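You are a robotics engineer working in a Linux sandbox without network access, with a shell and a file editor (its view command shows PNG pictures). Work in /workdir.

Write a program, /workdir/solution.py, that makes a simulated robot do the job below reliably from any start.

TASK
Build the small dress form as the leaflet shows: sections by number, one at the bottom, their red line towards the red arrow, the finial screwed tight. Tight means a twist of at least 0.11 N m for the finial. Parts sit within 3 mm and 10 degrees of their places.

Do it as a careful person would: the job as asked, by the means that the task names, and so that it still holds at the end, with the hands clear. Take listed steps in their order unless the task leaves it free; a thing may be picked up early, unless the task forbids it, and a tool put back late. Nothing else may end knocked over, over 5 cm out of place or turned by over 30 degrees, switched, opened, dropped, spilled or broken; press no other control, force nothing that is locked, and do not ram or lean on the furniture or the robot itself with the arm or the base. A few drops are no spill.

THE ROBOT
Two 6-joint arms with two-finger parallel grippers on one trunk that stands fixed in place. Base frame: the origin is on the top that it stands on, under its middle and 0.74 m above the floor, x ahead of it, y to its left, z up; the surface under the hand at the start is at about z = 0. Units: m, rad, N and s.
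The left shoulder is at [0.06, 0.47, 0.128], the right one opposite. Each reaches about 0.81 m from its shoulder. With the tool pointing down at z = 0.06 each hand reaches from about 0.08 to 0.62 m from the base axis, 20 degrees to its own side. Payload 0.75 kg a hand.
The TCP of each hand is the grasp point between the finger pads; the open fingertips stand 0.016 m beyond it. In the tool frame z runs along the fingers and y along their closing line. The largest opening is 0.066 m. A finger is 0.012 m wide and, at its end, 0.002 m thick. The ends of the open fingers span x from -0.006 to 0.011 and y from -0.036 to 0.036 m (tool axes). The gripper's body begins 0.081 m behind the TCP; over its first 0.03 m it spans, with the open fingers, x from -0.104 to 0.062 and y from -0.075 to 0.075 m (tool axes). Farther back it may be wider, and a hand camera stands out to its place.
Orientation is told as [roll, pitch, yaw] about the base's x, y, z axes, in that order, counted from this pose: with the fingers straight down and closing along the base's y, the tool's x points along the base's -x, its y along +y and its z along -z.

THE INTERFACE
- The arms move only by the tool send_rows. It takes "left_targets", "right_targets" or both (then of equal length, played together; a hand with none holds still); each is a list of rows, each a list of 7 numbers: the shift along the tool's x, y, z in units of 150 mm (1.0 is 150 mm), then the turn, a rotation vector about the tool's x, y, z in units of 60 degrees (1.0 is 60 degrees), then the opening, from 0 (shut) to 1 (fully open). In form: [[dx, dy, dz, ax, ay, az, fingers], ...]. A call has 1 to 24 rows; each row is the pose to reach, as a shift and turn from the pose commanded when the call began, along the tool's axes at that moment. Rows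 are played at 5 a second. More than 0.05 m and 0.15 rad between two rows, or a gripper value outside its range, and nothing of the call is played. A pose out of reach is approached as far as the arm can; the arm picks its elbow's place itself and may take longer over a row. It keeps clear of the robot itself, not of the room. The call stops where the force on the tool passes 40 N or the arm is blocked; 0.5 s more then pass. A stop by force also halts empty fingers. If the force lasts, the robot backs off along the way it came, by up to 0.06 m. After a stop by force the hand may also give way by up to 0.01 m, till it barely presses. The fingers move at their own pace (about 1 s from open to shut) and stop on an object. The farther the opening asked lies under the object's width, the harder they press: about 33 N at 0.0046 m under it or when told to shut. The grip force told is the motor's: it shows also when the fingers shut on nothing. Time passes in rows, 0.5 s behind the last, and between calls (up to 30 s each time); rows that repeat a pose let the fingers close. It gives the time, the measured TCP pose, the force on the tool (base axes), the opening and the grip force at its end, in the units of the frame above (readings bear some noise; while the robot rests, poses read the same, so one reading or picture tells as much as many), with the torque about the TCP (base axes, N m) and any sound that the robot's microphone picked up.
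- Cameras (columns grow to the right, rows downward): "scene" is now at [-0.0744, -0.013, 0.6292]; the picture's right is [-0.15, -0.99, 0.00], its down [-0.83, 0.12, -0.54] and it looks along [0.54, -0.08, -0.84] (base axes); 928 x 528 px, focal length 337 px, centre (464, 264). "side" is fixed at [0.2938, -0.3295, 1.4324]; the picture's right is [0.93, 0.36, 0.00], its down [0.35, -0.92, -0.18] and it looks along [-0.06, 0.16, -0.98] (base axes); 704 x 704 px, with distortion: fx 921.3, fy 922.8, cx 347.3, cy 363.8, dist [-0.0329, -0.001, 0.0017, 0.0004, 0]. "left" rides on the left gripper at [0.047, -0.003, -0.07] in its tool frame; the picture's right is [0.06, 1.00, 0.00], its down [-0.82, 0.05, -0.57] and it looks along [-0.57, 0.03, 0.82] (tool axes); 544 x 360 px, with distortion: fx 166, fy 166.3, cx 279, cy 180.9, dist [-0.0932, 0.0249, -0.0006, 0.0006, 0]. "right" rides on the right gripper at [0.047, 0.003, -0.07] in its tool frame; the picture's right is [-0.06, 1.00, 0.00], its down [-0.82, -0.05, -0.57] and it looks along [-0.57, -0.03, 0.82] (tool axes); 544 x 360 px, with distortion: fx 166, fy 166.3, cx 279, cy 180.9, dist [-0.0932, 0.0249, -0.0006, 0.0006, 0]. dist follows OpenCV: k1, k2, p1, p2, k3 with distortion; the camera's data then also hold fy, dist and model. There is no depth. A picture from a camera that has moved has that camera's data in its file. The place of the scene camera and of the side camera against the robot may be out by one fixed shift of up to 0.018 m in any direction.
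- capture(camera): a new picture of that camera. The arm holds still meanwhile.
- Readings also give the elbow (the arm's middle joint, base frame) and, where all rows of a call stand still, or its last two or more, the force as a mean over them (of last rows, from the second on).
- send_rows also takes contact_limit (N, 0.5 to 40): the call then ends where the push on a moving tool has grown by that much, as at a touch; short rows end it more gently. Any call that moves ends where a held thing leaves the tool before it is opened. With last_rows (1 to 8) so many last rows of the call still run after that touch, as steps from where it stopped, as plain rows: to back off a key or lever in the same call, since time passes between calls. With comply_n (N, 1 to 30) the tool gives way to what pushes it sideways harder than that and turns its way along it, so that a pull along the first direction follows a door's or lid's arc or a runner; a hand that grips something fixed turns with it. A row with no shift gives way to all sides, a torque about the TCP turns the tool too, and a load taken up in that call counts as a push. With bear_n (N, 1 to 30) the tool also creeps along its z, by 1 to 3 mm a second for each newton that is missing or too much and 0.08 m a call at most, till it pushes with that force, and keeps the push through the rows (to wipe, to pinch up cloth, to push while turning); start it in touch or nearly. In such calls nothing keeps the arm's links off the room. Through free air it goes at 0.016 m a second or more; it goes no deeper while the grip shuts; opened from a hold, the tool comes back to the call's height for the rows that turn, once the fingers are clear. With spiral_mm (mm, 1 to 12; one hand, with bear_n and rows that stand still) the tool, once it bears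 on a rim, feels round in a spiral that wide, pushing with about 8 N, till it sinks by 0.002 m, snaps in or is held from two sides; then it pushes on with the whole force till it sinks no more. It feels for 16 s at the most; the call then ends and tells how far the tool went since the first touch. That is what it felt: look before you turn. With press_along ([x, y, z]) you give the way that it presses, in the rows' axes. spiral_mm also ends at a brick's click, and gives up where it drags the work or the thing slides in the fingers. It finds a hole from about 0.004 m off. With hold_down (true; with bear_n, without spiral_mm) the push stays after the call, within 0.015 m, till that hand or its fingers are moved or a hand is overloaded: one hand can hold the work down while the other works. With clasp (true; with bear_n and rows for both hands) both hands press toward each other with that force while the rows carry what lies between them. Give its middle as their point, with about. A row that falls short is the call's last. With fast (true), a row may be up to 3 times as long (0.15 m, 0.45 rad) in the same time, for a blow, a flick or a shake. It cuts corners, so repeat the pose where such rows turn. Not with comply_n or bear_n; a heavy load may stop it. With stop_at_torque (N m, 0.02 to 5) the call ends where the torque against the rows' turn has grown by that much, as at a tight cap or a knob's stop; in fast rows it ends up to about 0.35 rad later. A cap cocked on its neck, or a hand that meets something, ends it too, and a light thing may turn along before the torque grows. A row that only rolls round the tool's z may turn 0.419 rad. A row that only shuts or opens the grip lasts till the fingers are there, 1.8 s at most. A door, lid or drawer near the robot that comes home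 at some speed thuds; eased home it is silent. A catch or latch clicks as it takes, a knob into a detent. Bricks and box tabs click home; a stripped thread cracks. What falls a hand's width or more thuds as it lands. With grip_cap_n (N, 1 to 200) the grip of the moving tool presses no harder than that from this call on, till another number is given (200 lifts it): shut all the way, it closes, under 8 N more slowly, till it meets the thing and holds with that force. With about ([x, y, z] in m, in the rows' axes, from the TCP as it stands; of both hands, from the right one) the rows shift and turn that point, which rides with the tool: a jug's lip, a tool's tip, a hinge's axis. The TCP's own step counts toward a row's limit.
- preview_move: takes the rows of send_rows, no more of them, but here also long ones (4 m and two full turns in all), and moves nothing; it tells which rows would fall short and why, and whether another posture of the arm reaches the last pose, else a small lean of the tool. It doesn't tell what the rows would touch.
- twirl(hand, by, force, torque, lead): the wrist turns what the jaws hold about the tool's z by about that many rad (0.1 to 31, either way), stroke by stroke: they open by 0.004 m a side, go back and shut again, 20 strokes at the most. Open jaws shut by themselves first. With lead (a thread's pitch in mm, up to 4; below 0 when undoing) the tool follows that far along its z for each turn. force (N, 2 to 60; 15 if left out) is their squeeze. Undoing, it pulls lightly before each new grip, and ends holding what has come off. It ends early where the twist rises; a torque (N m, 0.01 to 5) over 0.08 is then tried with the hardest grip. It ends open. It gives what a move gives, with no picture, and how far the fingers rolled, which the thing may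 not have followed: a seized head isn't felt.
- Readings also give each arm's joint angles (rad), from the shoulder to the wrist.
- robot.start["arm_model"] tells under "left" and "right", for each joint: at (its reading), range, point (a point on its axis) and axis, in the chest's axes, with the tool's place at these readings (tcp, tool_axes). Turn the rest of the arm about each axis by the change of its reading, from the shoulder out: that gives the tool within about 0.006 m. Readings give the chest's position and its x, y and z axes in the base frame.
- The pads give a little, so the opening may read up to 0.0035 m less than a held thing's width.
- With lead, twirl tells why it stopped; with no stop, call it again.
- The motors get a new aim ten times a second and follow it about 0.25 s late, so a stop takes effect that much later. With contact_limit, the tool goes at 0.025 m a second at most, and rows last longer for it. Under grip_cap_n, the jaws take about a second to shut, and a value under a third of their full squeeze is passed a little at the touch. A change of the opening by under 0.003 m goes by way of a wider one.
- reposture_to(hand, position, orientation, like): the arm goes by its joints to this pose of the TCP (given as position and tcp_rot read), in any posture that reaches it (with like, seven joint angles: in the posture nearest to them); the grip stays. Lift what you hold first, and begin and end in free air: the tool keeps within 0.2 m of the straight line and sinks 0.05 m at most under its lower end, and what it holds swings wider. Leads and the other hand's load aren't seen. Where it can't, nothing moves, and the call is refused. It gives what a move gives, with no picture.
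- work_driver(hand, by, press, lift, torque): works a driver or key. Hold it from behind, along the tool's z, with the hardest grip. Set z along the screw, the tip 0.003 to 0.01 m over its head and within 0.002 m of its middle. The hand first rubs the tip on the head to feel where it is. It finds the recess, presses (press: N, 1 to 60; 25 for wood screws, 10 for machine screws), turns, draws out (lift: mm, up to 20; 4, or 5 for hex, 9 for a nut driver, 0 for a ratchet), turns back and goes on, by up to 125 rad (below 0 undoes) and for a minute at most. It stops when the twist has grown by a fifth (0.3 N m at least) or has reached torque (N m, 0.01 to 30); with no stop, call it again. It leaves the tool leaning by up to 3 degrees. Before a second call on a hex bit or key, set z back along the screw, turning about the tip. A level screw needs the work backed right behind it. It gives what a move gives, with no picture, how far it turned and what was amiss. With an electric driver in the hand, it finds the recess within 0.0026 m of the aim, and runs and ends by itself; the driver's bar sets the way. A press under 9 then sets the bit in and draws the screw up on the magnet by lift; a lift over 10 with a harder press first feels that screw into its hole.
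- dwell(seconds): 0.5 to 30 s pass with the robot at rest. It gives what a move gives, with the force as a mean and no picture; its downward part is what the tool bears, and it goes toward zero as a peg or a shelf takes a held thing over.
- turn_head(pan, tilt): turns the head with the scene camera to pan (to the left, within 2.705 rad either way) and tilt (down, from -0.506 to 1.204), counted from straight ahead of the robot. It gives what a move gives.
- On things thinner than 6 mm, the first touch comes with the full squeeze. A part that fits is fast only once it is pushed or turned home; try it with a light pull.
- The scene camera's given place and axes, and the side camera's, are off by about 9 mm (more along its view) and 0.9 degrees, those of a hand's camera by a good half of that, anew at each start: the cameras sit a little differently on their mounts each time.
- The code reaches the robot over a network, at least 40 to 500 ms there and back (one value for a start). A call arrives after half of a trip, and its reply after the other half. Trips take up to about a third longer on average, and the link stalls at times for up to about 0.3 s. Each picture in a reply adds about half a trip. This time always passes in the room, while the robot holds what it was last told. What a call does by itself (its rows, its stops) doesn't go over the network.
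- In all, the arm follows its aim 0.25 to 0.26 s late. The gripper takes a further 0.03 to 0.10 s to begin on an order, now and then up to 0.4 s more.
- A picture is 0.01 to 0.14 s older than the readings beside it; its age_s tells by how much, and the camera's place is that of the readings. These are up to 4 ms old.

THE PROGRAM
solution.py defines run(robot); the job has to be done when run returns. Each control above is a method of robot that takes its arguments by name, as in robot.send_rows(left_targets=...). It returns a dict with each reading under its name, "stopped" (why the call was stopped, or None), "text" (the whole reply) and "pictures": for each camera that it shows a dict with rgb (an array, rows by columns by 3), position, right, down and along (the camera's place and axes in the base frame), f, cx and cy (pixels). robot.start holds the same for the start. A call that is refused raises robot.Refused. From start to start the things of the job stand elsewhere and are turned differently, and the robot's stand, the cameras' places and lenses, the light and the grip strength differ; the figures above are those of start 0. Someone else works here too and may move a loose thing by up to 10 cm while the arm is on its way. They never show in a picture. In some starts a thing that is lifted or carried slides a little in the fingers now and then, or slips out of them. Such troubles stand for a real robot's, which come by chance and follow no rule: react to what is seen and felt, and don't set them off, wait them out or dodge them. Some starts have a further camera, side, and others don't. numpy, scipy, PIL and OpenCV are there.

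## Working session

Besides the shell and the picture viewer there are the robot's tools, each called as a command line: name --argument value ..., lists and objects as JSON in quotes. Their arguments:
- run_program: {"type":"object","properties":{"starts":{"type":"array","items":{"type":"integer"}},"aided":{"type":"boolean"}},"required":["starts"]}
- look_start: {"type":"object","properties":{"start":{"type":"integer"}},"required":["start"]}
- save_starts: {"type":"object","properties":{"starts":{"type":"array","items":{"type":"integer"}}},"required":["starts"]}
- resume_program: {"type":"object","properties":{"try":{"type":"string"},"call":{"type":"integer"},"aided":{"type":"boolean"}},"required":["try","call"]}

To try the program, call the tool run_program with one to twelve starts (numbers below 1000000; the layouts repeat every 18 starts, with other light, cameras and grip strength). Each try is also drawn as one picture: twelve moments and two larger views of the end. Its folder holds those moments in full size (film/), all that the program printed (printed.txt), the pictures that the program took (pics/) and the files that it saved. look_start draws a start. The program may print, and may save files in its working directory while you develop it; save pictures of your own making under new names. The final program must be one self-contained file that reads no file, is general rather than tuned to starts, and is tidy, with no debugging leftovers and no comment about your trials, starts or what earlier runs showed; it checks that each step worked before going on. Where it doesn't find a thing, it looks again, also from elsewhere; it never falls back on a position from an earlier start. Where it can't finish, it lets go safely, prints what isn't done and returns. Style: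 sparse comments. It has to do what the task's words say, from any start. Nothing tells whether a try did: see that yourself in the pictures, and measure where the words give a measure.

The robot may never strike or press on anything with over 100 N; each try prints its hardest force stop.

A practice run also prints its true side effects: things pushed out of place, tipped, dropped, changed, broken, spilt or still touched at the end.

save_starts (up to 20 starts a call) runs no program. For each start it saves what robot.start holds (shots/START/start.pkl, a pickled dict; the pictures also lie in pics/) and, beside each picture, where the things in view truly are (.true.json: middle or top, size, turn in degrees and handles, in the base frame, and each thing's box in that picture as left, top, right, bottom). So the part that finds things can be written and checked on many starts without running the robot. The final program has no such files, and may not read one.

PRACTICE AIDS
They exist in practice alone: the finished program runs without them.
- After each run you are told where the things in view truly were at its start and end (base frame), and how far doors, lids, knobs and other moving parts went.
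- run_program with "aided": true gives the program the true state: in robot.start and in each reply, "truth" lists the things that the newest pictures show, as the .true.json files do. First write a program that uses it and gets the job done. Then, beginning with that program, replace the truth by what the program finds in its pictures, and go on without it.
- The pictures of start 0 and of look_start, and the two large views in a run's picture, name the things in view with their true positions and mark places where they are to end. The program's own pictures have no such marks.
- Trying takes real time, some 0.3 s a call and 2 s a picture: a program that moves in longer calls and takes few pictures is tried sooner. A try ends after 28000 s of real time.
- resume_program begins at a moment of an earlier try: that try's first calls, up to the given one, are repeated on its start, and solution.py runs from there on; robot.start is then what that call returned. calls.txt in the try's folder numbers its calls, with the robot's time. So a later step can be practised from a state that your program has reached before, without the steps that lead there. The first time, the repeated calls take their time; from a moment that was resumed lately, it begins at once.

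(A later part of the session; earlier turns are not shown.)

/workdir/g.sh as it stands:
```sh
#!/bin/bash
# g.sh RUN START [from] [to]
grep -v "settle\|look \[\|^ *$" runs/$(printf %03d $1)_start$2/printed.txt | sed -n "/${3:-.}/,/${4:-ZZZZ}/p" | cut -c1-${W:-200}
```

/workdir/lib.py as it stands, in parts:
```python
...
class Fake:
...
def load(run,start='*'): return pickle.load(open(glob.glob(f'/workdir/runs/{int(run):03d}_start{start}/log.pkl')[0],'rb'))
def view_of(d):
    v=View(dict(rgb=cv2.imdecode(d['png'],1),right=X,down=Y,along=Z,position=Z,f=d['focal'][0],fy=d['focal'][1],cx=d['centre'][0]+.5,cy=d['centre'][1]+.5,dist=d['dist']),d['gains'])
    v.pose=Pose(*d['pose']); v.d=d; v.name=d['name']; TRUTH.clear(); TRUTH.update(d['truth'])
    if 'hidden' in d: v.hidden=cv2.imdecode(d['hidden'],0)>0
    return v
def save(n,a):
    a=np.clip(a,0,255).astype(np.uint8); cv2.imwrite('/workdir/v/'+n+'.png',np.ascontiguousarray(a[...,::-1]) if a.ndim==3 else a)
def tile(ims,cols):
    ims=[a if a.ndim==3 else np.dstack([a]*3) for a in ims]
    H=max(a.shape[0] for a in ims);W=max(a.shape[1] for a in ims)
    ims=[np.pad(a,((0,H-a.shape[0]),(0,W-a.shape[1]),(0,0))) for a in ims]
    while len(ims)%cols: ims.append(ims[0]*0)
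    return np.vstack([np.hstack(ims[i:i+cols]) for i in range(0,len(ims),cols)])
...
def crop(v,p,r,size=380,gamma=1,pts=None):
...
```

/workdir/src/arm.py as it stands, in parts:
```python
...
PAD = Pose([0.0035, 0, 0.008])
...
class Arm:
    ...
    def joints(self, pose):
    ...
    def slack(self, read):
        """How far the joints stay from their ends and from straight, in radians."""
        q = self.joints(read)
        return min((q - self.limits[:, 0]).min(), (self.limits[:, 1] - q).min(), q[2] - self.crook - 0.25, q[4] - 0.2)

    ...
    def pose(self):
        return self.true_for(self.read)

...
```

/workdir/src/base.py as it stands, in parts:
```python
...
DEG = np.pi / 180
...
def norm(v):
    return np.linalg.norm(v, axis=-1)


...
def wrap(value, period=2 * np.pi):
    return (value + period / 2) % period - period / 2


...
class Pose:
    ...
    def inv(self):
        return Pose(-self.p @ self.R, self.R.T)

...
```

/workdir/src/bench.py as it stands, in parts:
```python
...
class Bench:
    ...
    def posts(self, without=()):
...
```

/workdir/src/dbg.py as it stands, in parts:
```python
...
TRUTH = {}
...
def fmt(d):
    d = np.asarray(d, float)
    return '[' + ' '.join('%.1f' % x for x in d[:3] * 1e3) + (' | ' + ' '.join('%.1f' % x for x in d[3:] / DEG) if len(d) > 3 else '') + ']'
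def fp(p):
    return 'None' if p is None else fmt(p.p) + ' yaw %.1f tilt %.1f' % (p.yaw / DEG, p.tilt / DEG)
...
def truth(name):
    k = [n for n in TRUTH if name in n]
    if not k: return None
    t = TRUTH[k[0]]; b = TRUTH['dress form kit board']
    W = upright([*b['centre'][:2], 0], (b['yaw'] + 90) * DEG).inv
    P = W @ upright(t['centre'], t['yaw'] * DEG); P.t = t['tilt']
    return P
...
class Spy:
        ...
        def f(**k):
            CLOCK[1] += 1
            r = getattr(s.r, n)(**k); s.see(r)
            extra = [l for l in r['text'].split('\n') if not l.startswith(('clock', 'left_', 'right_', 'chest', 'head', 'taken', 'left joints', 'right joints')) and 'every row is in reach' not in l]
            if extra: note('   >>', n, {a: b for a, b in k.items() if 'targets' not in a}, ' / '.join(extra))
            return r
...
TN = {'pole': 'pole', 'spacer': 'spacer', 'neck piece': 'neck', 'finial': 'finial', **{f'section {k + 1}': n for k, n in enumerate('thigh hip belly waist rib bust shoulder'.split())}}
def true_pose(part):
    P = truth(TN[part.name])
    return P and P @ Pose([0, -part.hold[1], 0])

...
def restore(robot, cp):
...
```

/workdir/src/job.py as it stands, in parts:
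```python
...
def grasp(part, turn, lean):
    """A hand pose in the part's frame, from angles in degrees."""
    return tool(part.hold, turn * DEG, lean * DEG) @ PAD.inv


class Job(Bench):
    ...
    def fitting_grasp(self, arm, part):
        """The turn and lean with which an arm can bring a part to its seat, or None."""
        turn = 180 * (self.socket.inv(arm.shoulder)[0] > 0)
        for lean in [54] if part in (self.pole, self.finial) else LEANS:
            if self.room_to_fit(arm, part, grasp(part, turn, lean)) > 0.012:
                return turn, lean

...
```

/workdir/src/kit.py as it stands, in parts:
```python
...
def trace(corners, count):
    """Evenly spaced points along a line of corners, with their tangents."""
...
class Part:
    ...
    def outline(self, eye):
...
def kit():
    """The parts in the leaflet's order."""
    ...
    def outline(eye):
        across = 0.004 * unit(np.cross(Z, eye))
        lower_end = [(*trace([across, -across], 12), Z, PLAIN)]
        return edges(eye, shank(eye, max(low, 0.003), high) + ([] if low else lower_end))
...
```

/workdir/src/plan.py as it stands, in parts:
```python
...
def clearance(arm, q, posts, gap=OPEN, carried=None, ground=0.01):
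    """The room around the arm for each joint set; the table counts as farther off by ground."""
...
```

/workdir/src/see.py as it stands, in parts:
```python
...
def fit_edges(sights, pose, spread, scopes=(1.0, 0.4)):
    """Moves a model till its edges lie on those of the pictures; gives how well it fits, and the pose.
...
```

```bash
cd /workdir && ./g.sh 21 10 "CHECKPOINT spacer" | cut -c1-170 | head -48; echo; ./g.sh 21 5 "CHECKPOINT spacer" | cut -c1-170 | head -30; ./g.sh 21 5 | grep "spacer" | head -4
```

```text
  65   154s v23 CHECKPOINT spacer
  66   154s v23 plan spacer [56.6 -465.6 15.0] yaw -85.4 tilt 90.0 right lean 90 pick [0.0 -120.0 24.0] yaw 180.0 tilt 90.0
  69   162s v24 inspect spacer 0.58 0.52 <-0.3 0.1 -0.2 t90/90> own <-0.4 0.1 -0.6 t90/90>
  72   168s v24 gripped 28.8 [1.8 0.1 1.0] <0.6 0.1 -0.2 t90/90>
  75   176s v24 set down [0.3 0.9 -0.2 | 0.1 0.1 0.4] <0.3 -0.1 -0.2 t90/90>
  78   178s v24 plan spacer [0.0 -120.0 24.0] yaw 180.0 tilt 90.0 right lean 90 pick [0.0 -120.0 24.0] yaw 180.0 tilt 90.0
  80   181s v25 inspect spacer 0.53 0.54 <-0.2 -0.5 -0.2 t90/90> own <-0.2 -0.6 -0.5 t90/90>
  83   187s v25 gripped 28.8 [0.8 0.2 -0.9] <0.5 -0.5 -0.2 t90/90>
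  86   192s v25 set down [0.6 0.4 1.6 | 0.3 -0.2 0.1] <0.6 0.4 -0.4 t90/90>
  89   194s v25 plan spacer [0.0 -120.0 24.0] yaw 180.0 tilt 90.0 right lean 90 pick [0.0 -120.0 24.0] yaw 180.0 tilt 90.0
  91   197s v26 inspect spacer 0.52 0.52 <0.1 -0.8 -0.3 t90/90> own <0.1 -0.9 -0.6 t90/90>
  94   203s v26 gripped 28.8 [-0.2 -0.2 -1.1] <1.3 0.2 -0.3 t90/90>
  97   208s v26 set down [1.1 0.7 -0.4 | 0.3 -0.1 -0.3] <1.1 -0.3 -0.4 t90/90>
 100   211s v26 plan spacer [0.0 -120.0 24.0] yaw 180.0 tilt 90.0 right lean 90 pick [0.0 -120.0 24.0] yaw 180.0 tilt 90.0
 102   214s v27 inspect spacer 0.52 0.52 <0.3 -0.3 -0.2 t90/90> own <0.3 -0.4 -0.4 t90/90>
 106   222s v27 gripped 28.8 [-0.7 0.9 -1.1] <1.4 -0.3 -0.2 t90/90>
 109   227s v27 set down [-0.6 1.1 -1.2 | 0.3 -0.2 -0.5] <0.4 0.1 -1.2 t90/90>
 112   229s v27 plan spacer [0.0 -120.0 24.0] yaw 180.0 tilt 90.0 right lean 90 pick [0.0 -120.0 24.0] yaw 180.0 tilt 90.0
 114   232s v28 inspect spacer 0.53 0.53 <0.4 -0.1 -0.3 t90/90> own <0.4 -0.2 -0.5 t90/90>
 118   240s v28 gripped 29.1 [0.4 -0.2 0.7] <0.6 -0.1 -0.3 t90/90>
 121   245s v28 set down [0.6 -0.6 0.1 | 0.1 -0.1 -0.4] <0.6 -0.6 0.1 t90/90>
 124   248s v28 plan spacer [0.0 -120.0 24.0] yaw 180.0 tilt 90.0 right lean 90 pick [0.0 -120.0 24.0] yaw 180.0 tilt 90.0
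 126   251s v29 inspect spacer 0.48 0.52 <0.3 -0.2 -0.3 t90/90> own <0.2 -0.5 -0.6 t90/90>
 129   257s v29 gripped 28.8 [-0.2 -1.4 -1.2] <0.7 -0.3 -0.3 t90/90>
 132   262s v29 set down [0.3 1.9 -0.1 | 0.8 0.0 -0.3] <0.3 -0.1 -0.1 t91/91>
 135   264s v29 plan spacer [0.0 -120.0 24.0] yaw 180.0 tilt 90.0 right lean 90 pick [0.0 -120.0 24.0] yaw 180.0 tilt 90.0
 137   267s v30 inspect spacer 0.52 0.53 <-0.1 0.1 -0.4 t90/90> own <-0.1 -0.1 -0.7 t90/90>
 141   275s v30 gripped 28.8 [-0.6 -2.0 0.2] <0.9 0.1 -0.4 t90/90>
 144   280s v30 set down [1.4 -0.4 -0.3 | 0.0 -0.3 -0.3] <0.4 -0.4 -0.3 t90/90>
 147   283s v30 plan spacer [0.0 -120.0 24.0] yaw 180.0 tilt 90.0 right lean 90 pick [0.0 -120.0 24.0] yaw 180.0 tilt 90.0
 149   286s v31 inspect spacer 0.51 0.48 <-0.0 -0.6 -0.3 t90/90> own <-0.0 -0.5 -0.4 t90/90>
 154   296s v31 gripped 28.8 [-0.4 0.0 -0.3] <-0.0 -0.7 -0.3 t90/90>
 157   301s v31 set down [0.1 0.2 -0.2 | 0.3 -0.1 -0.4] <0.1 -0.8 -0.2 t90/90>
Trying again: the spacer could not be gripped.
 159   304s v31 TROUBLE (true [-3.0 -119.0 24.0] yaw 1 tilt 90)
 165   318s v33 PLACED pole 0.57 [0.9 0.3 -0.0 | -0.1 0.4 0.0] true <0.3 -0.3 -0.5 t0/0> pole (true [-50.0 0.0 143.0] yaw -90 tilt 0)
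 165   318s v33 CHECKPOINT spacer
 166   318s v33 plan spacer [0.0 -120.0 24.0] yaw 180.0 tilt 90.0 right lean 90 pick [0.0 -120.0 24.0] yaw 180.0 tilt 90.0
 169   328s v34 inspect spacer 0.48 0.49 <0.9 -0.4 -0.1 t90/90> own <0.8 -0.4 -0.3 t90/90>
 172   333s v34 gripped 28.8 [1.4 -0.5 -0.8] <0.3 -0.4 -0.1 t90/90>
 175   338s v34 set down [1.8 -0.3 -0.1 | -0.2 -0.3 0.0] <0.8 0.7 -0.1 t90/90>
 178   341s v34 plan spacer [0.0 -120.0 24.0] yaw 180.0 tilt 90.0 right lean 90 pick [0.0 -120.0 24.0] yaw 180.0 tilt 90.0
 180   345s v35 inspect spacer 0.49 0.52 <0.7 -0.6 -0.4 t90/90> own <0.6 -0.8 -0.7 t90/90>
 183   350s v35 gripped 28.8 [-0.3 0.3 -0.0] <0.3 0.4 -0.4 t90/90>
 186   355s v35 set down [0.4 -0.7 -0.7 | 0.2 -0.2 -0.3] <0.4 0.3 -0.7 t90/90>
 189   358s v35 plan spacer [0.0 -120.0 24.0] yaw 180.0 tilt 90.0 right lean 90 pick [0.0 -120.0 24.0] yaw 180.0 tilt 90.0
 191   362s v36 inspect spacer 0.50 0.50 <0.1 0.2 -0.1 t90/90> own <0.1 0.1 -0.3 t90/90>
 195   370s v36 gripped 28.8 [1.1 0.3 -1.8] <0.8 0.1 -0.1 t90/90>

  56   131s v21 CHECKPOINT spacer
  57   131s v21 plan spacer [-280.2 -247.3 19.9] yaw -1.3 tilt 0.2 right lean 56 pick None
  60   138s v22 inspect spacer 0.39 0.13 <85.8 34.9 0.2 t0/0> own <85.8 35.3 0.3 t0/0>
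  63   146s v23 survey spacer 0.63 <1.1 0.6 -0.0 t0/0>
  64   146s v23 plan spacer [-364.9 -281.4 20.0] yaw -0.6 tilt 0.1 right lean 56 pick None
  67   153s v24 inspect spacer 0.43 0.51 <1.4 0.7 0.3 t0/0> own <-6.3 4.2 0.9 t0/0>
  69   159s v25 survey spacer 0.62 <1.1 0.6 -0.0 t0/0>
  70   159s v25 plan spacer [-364.9 -281.4 20.0] yaw -2.3 tilt 0.1 right lean 56 pick None
  73   166s v26 inspect spacer 0.43 0.52 <1.2 0.6 0.2 t0/0> own <-6.2 4.7 0.9 t1/0>
  81   181s v30 survey finial 0.42 <-113.4 874.3 -11.5 t90/0>
  81   181s v30 survey spacer 0.31 <523.9 740.4 -4.9 t90/0>
  83   186s v31 survey section 7 0.39 <1.5 1.2 -0.2 y178 t0/0>
  83   186s v31 survey finial 0.47 <0.2 27.2 -2.6 t90/0>
  83   186s v31 survey section 1 0.36 <0.8 4.7 -0.2 y15 t10/11>
  83   186s v31 survey spacer 0.31 <529.7 17.3 -1.0 t76/0>
  85   191s v32 survey section 1 0.39 <1.1 -2.3 -0.4 y3 t11/11>
  85   191s v32 survey spacer 0.33 <529.3 13.0 -1.4 t105/0>
  85   191s v32 survey neck piece 0.31 <-300.7 -607.4 -4.4 t90/0>
  87   197s v33 survey spacer 0.46 <-25.7 -53.5 -4.9 t90/0>
  87   197s v33 survey neck piece 0.39 <-521.7 -721.6 -8.8 t0/0>
  89   203s v34 survey finial 0.64 <-445.1 141.1 -11.0 t90/0>
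  89   203s v34 survey section 7 0.40 <1.5 -1.4 -0.1 y-171 t1/0>
  89   203s v34 survey spacer 0.46 <443.6 -105.3 4.3 t90/0>
  91   208s v35 survey finial 0.81 <-0.6 1.0 0.1 t0/0>
  91   208s v35 survey spacer 0.34 <352.4 768.1 -5.0 t90/0>
  91   208s v35 strays 26 ['spacer']
  94   216s v36 survey section 4 0.45 <-114.7 -62.6 0.0 y-122 t0/0>
  94   216s v36 survey neck piece 0.42 <-241.3 -577.7 4.5 t90/0>
  94   216s v36 survey spacer 0.39 <335.2 -168.9 -5.0 t90/0>
  96   225s v37 survey spacer 0.43 <436.1 420.1 4.3 t90/0>
   5     8s v4 survey spacer 0.64 <0.8 0.7 -0.1 t0/0>
  56   131s v21 CHECKPOINT spacer
  57   131s v21 plan spacer [-280.2 -247.3 19.9] yaw -1.3 tilt 0.2 right lean 56 pick None
  60   138s v22 inspect spacer 0.39 0.13 <85.8 34.9 0.2 t0/0> own <85.8 35.3 0.3 t0/0>
```

View /workdir/runs/021_start5/film.png

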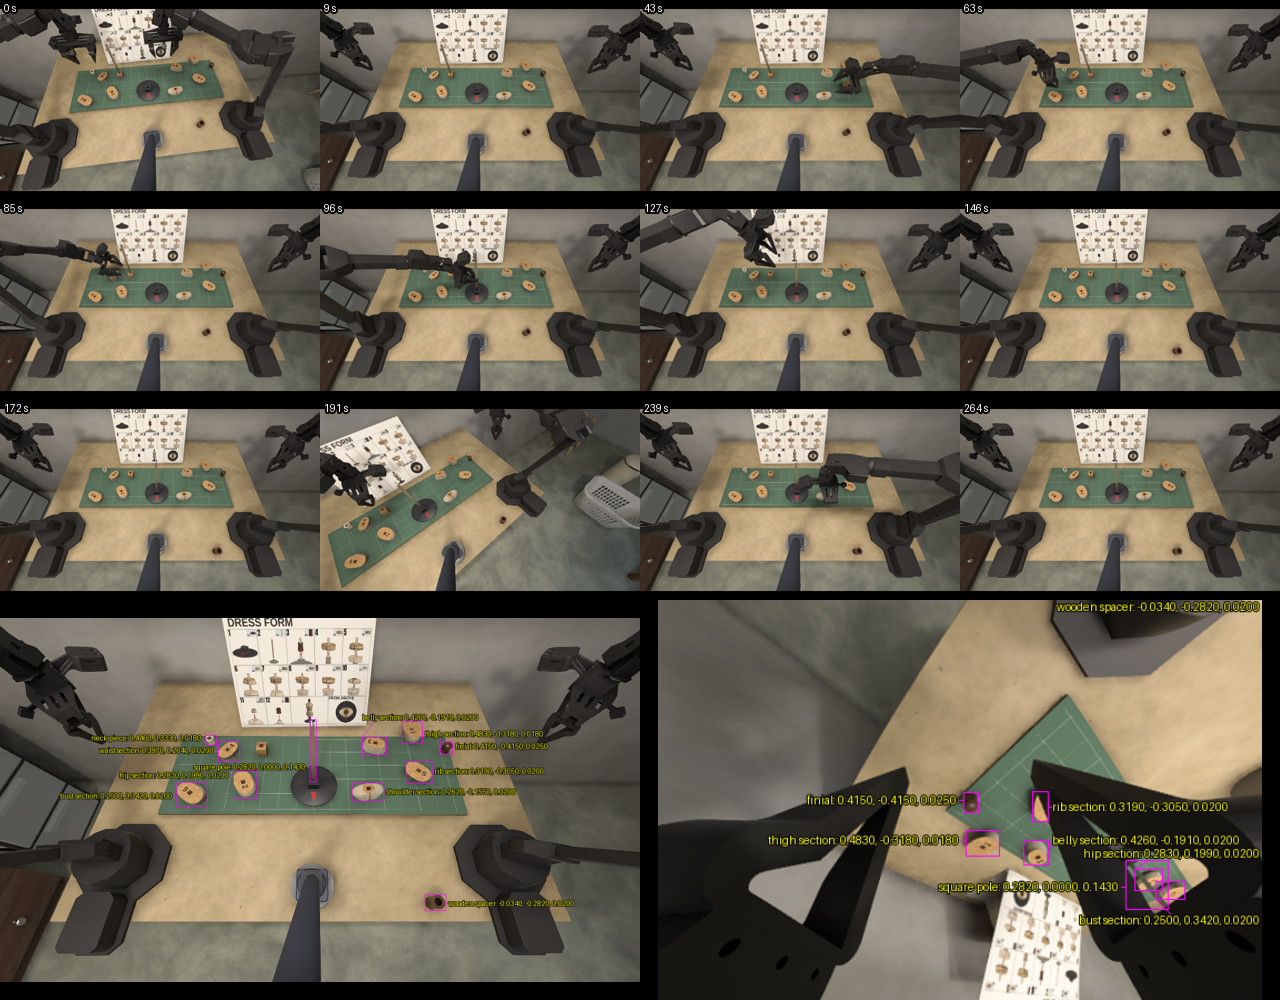

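```bash
cd /workdir && export OMP_NUM_THREADS=1 && cat >> lib.py <<'E'
def job_at(run,start,call):
    cp=load(run,start)['cp'][call]; f=Fake(0); f.start=dict(f.start,**cp['start']); j=restore(f,cp); TRUTH.update(cp['truth']); return j
E
cat > t9.py <<'E'
from lib import *
j=job_at(21,10,165); p=j.parts[1]; a=j.arms[1]
print(fp(p.pose),p.pose.R[:,2]); print([(q.name,fmt(q.pose.p)) for q in j.parts if q.pose])
sideways = np.arctan2(p.pose.R[2, 1], p.pose.R[2, 0]) / DEG
for lean in (30,-34,45,-45,56,-56):
  for turn in (sideways,sideways+180):
    h=p.pose@grasp(p,turn,lean); q=a.joints(h)
    print(lean,round(turn),h.R[:,2],'slack %.2f'%a.slack(h),'room %.3f'%clearance(a,q,j.posts([p]))[0],'floor %.3f'%clearance(a,q,[])[0])
print(j.fitting_grasp(a,p))
E
python3 t9.py
```

```text
[0.0 -120.0 24.0] yaw 180.0 tilt 90.0 [ 0. -1.  0.]
[('pole', '[-49.4 0.6 143.5]'), ('spacer', '[0.0 -120.0 24.0]'), ('section 1', '[154.3 -336.8 17.2]'), ('section 2', '[-98.3 135.0 20.1]'), ('section 3', '[61.1 -213.6 20.0]'), ('section 4', '[101.0 275.3 20.0]'), ('section 5', '[-64.6 -303.9 20.0]'), ('section 6', '[-70.0 300.4 20.0]'), ('section 7', '[-69.9 -154.7 20.0]'), ('neck piece', '[-108.7 366.7 17.9]'), ('finial', '[8.6 -375.5 25.0]')]
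30 0 [-0.    0.87  0.5 ] slack 0.05 room -0.101 floor -0.101
30 180 [-0.    0.87 -0.5 ] slack 0.58 room -0.017 floor -0.017
-34 0 [-0.    0.83 -0.56] slack 0.50 room -0.003 floor 0.016
-34 180 [-0.    0.83  0.56] slack 0.09 room -0.142 floor -0.142
45 0 [-0.    0.71  0.71] slack -0.02 room -0.137 floor -0.137
45 180 [-0.    0.71 -0.71] slack 0.36 room 0.002 floor 0.015
-45 0 [-0.    0.71 -0.71] slack 0.36 room 0.001 floor 0.016
-45 180 [-0.    0.71  0.71] slack -0.02 room -0.149 floor -0.149
56 0 [-0.    0.56  0.83] slack -0.15 room -0.157 floor -0.157
56 180 [-0.    0.56 -0.83] slack 0.36 room 0.002 floor 0.015
-56 0 [-0.    0.56 -0.83] slack 0.37 room 0.002 floor 0.016
-56 180 [-0.    0.56  0.83] slack -0.14 room -0.161 floor -0.161
(np.int64(180), 56)
```

```bash
cd /workdir && for s in 0 2 3 4 6 9 11 13 14; do echo == $s; ./g.sh 21 $s . "CHECKPOINT tighten" | grep -B2 -A1 "Trying\|heard" | cut -c1-150 | head -14;  done; for s in 0 2 3 4 6 9 11 13 14 15; do ./g.sh 21 $s . "CHECKPOINT tighten" | awk '/gripped/{g=$5} /in hand/{printf "%s:%.1f ", $6, $NF-g} END{print ""}'; done
```

```text
== 0
== 2
== 3
 460  1012s v76    >> send_rows {'stop_at_torque': 0.12} stopped in row 14 (right hand): the torque grew by the amount asked; the commanded pose is no
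 460  1012s v76 stroke 21 1 -40 [0.4 2.5 0.1] -0.16 [-51.0 2.0 272.0] yaw -57 [-51.0 1.0 143.0] yaw -93 [-50.0 0.0 26.0] yaw -90
Trying again: a move was refused (row 1 steps farther than a row can; nothing moved).
 462  1014s v76 TROUBLE 
== 4
== 6
 106   236s v29 gripped 54.5 [-0.2 0.5 1.2] <-0.1 1.1 -0.4 y1 t0/0>
 110   242s v31 in hand 0.30 [-0.9 -8.6 12.8 | 7.6 -0.6 -1.0] err <-0.8 -0.6 1.1 y-1 t7/8> gap 50.9
Trying again: the section 1 has slipped in the fingers.
 110   242s v31 TROUBLE (true [-51.0 -8.0 329.0] yaw -89 tilt 8)
--
 512  1147s v90 stroke 20 0 -50 [-1.9 -0.6 0.4] 0.11 [-53.0 -1.0 272.0] yaw 32 [-52.0 0.0 143.0] yaw -93 [-50.0 0.0 26.0] yaw -90
 518  1164s v90 stroke 21 0 -48 [1.2 0.2 -0.1] 0.40 [-50.0 0.0 272.0] yaw -36 [-50.0 0.0 143.0] yaw -96 [-50.0 0.0 26.0] yaw -90
Trying again: a move was refused (row 1 steps farther than a row can; nothing moved).
 520  1167s v90 TROUBLE 
--
 536  1203s v93 stroke 0 1 25 [-4.2 -0.7 0.2] -0.21 [-54.0 -8.0 272.0] yaw -30 [-52.0 -4.0 143.0] yaw -89 [-50.0 0.0 26.0] yaw -90
 543  1224s v93 stroke 1 0 -48 [6.2 -2.8 1.1] 0.42 [-62.0 -10.0 272.0] yaw -37 [-55.0 -7.0 143.0] yaw -97 [-49.0 -5.0 26.0] yaw -96
Trying again: a move was refused (row 1 steps farther than a row can; nothing moved).
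 545  1227s v93 TROUBLE 
== 9
== 11
== 13
 265   534s v60 gripped 47.9 [-1.7 2.0 -0.5] <0.5 0.3 0.1 y-1 t0/0>
 269   539s v62 in hand 0.25 [1.1 -3.1 -8.5 | -16.4 -1.6 0.3] err <4.8 -2.1 -4.1 y-3 t17/12> gap 43.9
Trying again: the section 7 has slipped in the fingers.
 269   539s v62 TROUBLE (true [-53.0 0.0 310.0] yaw -87 tilt 12)
== 14
0.63:0.0 0.54:0.0 0.39:0.0 0.42:0.0 0.32:0.0 0.50:0.0 0.45:0.0 0.56:-0.3 0.39:0.0 0.43:0.0 0.50:0.0 
0.65:0.0 0.58:0.0 0.34:0.0 0.45:0.0 0.29:0.0 0.43:0.0 0.44:0.0 0.53:0.0 0.33:0.0 0.42:-0.2 0.51:0.0 
0.63:0.0 0.55:0.0 0.40:0.0 0.43:0.0 0.39:0.0 0.50:0.0 0.48:0.0 0.55:0.0 0.37:0.0 0.45:0.0 0.48:0.0 
0.62:0.0 0.56:0.0 0.37:0.0 0.43:0.0 0.36:0.0 0.39:0.0 0.48:0.0 0.45:0.0 0.38:0.0 0.40:0.0 0.51:0.0 
0.57:0.0 0.52:0.0 0.30:-3.6 0.32:-3.6 0.39:0.0 0.41:0.0 0.37:0.0 0.46:0.0 0.45:0.0 0.51:0.0 0.34:0.0 0.40:0.0 0.46:-0.2 
0.65:0.0 0.57:0.0 0.39:0.0 0.44:0.0 0.35:0.0 0.35:0.0 0.45:-0.4 0.42:0.0 0.39:0.0 0.39:-0.2 0.50:0.0 
0.65:0.0 0.57:0.0 0.40:0.0 0.45:0.0 0.42:0.0 0.47:0.0 0.46:0.0 0.54:0.0 0.42:-0.2 0.38:0.0 0.52:0.0 
0.62:-0.4 0.55:0.0 0.39:0.0 0.43:0.0 0.35:-1.1 0.41:-0.3 0.48:0.0 0.54:0.0 0.25:-4.0 0.22:-4.0 0.41:0.0 0.41:0.0 0.48:0.0 
0.57:0.0 0.55:0.0 0.32:0.0 0.40:0.0 0.32:0.0 0.45:0.0 0.42:0.0 0.52:0.0 0.37:0.0 0.40:0.0 0.48:0.0 
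0.57:0.0 0.58:0.0 0.36:0.0 0.44:0.0 0.36:-0.8 0.42:-0.8 0.50:0.0 0.48:0.0 0.25:-3.2 0.33:-3.6 0.41:0.0 0.38:0.0 0.56:0.0 0.56:0.0 
```

```bash
cd /workdir && export OMP_NUM_THREADS=1 && cat > t9.py <<'E'
from lib import *
for s in (0,2,3,4,6,9,11,13,14):
    M=[m for m in load(21,s)['moves'] if 'stop_at_torque' in m['options']]
    rows=[]
    for m in M:
        R=Pose(*m['read']);A=Pose(*m['aim'])
        if rows and abs(wrap(R.yaw-y0))>5*DEG: continue
        if not rows: y0=R.yaw
        tb=m['torque']+np.cross(R.p-(R@PAD).p,m['force'])
        rows.append(np.r_[m['torque'][2],tb[2],(R-A)[5]/DEG,(m['q']-m['qa'])[3:]*1e3, m['force']])
    r=np.array(rows); print(s,'free med',np.median(r[:21],0),'sd',r[2:21].std(0)[:6],'max',(r[:21].max(0)-np.median(r[:21],0))[:3]); print('    tight',*[x[:6] for x in (r[21:24]-np.median(r[:21],0))])
E
python3 t9.py
```

```text
0 free med [  0.21   0.26   0.36   0.28  -1.72   5.78  -1.1  -10.8   -0.1 ] sd [0.03 0.03 0.25 4.79 4.7  6.13] max [0.04 0.04 0.45]
    tight [  0.18   0.18   0.73   2.8   -8.25 -10.87] [  0.23   0.23  -0.35  -7.9   -5.05 -13.02]
2 free med [  0.22   0.27   0.28   1.85  -0.75   2.18  -0.7  -10.8   -1.8 ] sd [0.04 0.04 0.16 3.28 3.94 5.21] max [0.07 0.07 0.32]
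    tight [  0.19   0.19   0.23  -5.22  -2.3  -10.81]
3 free med [  0.14   0.18   0.03  -3.63  -1.08   7.13  -1.1  -10.3   -0.2 ] sd [0.03 0.03 0.24 3.44 5.31 4.7 ] max [0.06 0.07 0.6 ]
    tight [  0.17   0.18   0.09  -0.24   2.21 -11.76]
4 free med [ 0.24  0.27  0.21 -7.1  -3.88 -0.14 -0.5  -9.4  -0.3 ] sd [0.05 0.05 0.21 3.36 3.99 5.17] max [0.05 0.05 0.35]
    tight [ 0.09  0.09  0.58 -3.21 -3.33 -6.28]
6 free med [  0.19   0.24   0.23  -0.16  -4.64   0.73   0.2  -12.3   -0.2 ] sd [0.05 0.06 0.19 6.75 4.37 4.72] max [0.08 0.08 0.26]
    tight [  0.21   0.22   0.59  -6.85   6.68 -27.06] [  0.23   0.24  -0.16  -7.87   6.1  -23.12] [  0.19   0.2   -0.55 -13.58   0.13  -5.83]
9 free med [  0.24   0.29   0.17   4.1    0.25   4.34  -0.7  -10.5   -2.5 ] sd [0.03 0.03 0.18 3.52 5.15 5.25] max [0.03 0.03 0.28]
    tight [ 0.11  0.11  0.31  2.62 -3.66 -7.75]
11 free med [  0.26   0.3    0.25 -11.3   -3.     5.32  -1.2  -10.     0.1 ] sd [0.03 0.03 0.19 6.33 4.79 4.65] max [0.05 0.05 0.41]
    tight [ 0.14  0.14  0.14  9.    0.59 -8.6 ]
13 free med [  0.22   0.27   0.08  -0.87  -5.02   8.53  -0.9  -11.9    0.1 ] sd [0.04 0.04 0.2  4.14 3.54 4.16] max [0.04 0.04 0.37]
    tight [  0.2    0.2    0.62   0.9   -1.89 -14.1 ]
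14 free med [  0.23   0.29   0.24   6.33  -1.29   5.56   0.5  -13.2   -6.  ] sd [0.03 0.04 0.21 5.15 5.   5.95] max [0.05 0.05 0.47]
    tight [  0.17   0.17   0.89  -2.04  -1.92 -20.06] [  0.23   0.23   0.19  -3.72  13.18 -19.2 ] [  0.26   0.27   0.38   0.52   8.11 -17.65]
```

```bash
cd /workdir && export OMP_NUM_THREADS=1 && cat > t9.py <<'E'
from lib import *
K=kit()
for r,s in [(21,k) for k in (5,0,3,9,11,15,14,6)]+[(19,12),(19,17)]:
  for i,d in enumerate(load(r,s)['views']):
    if d.get('what',[0])[0]=='inspect' and d['what'][1]!='pole':
        if d['fit'] is not None and norm(d['fit'][0]-d['pose'][0])<.004 and np.sqrt(np.trace(np.linalg.inv(d['fit'][2])[:3,:3]))<.002: continue
        v=view_of(d); p=[p for p in K if p.name==d['what'][1]][0]; T=true_pose(p)
        if truth(TN[p.name]).t>3: continue
        q,P=fit_edges([(v,p.outline)],T,[.005,.005,.003,0,0,0])
        print(s,i,p.name,fmt(T.p),'fit',d['fit'] and ('%.1f'%(np.sqrt(np.trace(np.linalg.inv(d['fit'][2])[:3,:3]))*1e3),fmt(d['fit'][0]-d['pose'][0])),'%.2f'%q,fmt(P.p-T.p))
        if s==5 and i==24: save('a',tile([v.rgb,crop(v,T.p,60,360,pts=T(p.outline(T.inv(v.pose.p))[0]))],2))
E
python3 t9.py
```

```text
5 21 spacer [-366.0 -282.0 20.0] fit None 0.71 [0.2 3.6 -0.2]
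5 23 spacer [-366.0 -282.0 20.0] fit None 0.56 [-6.9 3.9 1.3]
5 25 spacer [-366.0 -282.0 20.0] fit None 0.56 [-6.9 4.2 1.4]
9 21 spacer [-163.0 -123.0 20.0] fit None 0.72 [-0.1 1.0 -1.0]
15 21 spacer [-82.0 -508.0 20.0] fit ('2.2', '[-0.3 0.6 0.9]') 0.60 [0.9 1.7 -0.4]
14 69 finial [19.0 -494.0 16.0] fit None 0.61 [-0.3 -0.6 0.8]
6 27 section 1 [41.7 -222.8 20.0] fit None 0.68 [0.5 -0.3 -0.4]
12 21 spacer [54.0 -463.0 20.0] fit None 0.25 [0.2 -0.5 -0.5]
12 25 spacer [54.0 -463.0 20.0] fit None 0.63 [0.9 -1.3 -0.9]
12 53 section 5 [-135.3 -326.6 20.0] fit None 0.61 [0.3 -0.8 0.2]
```

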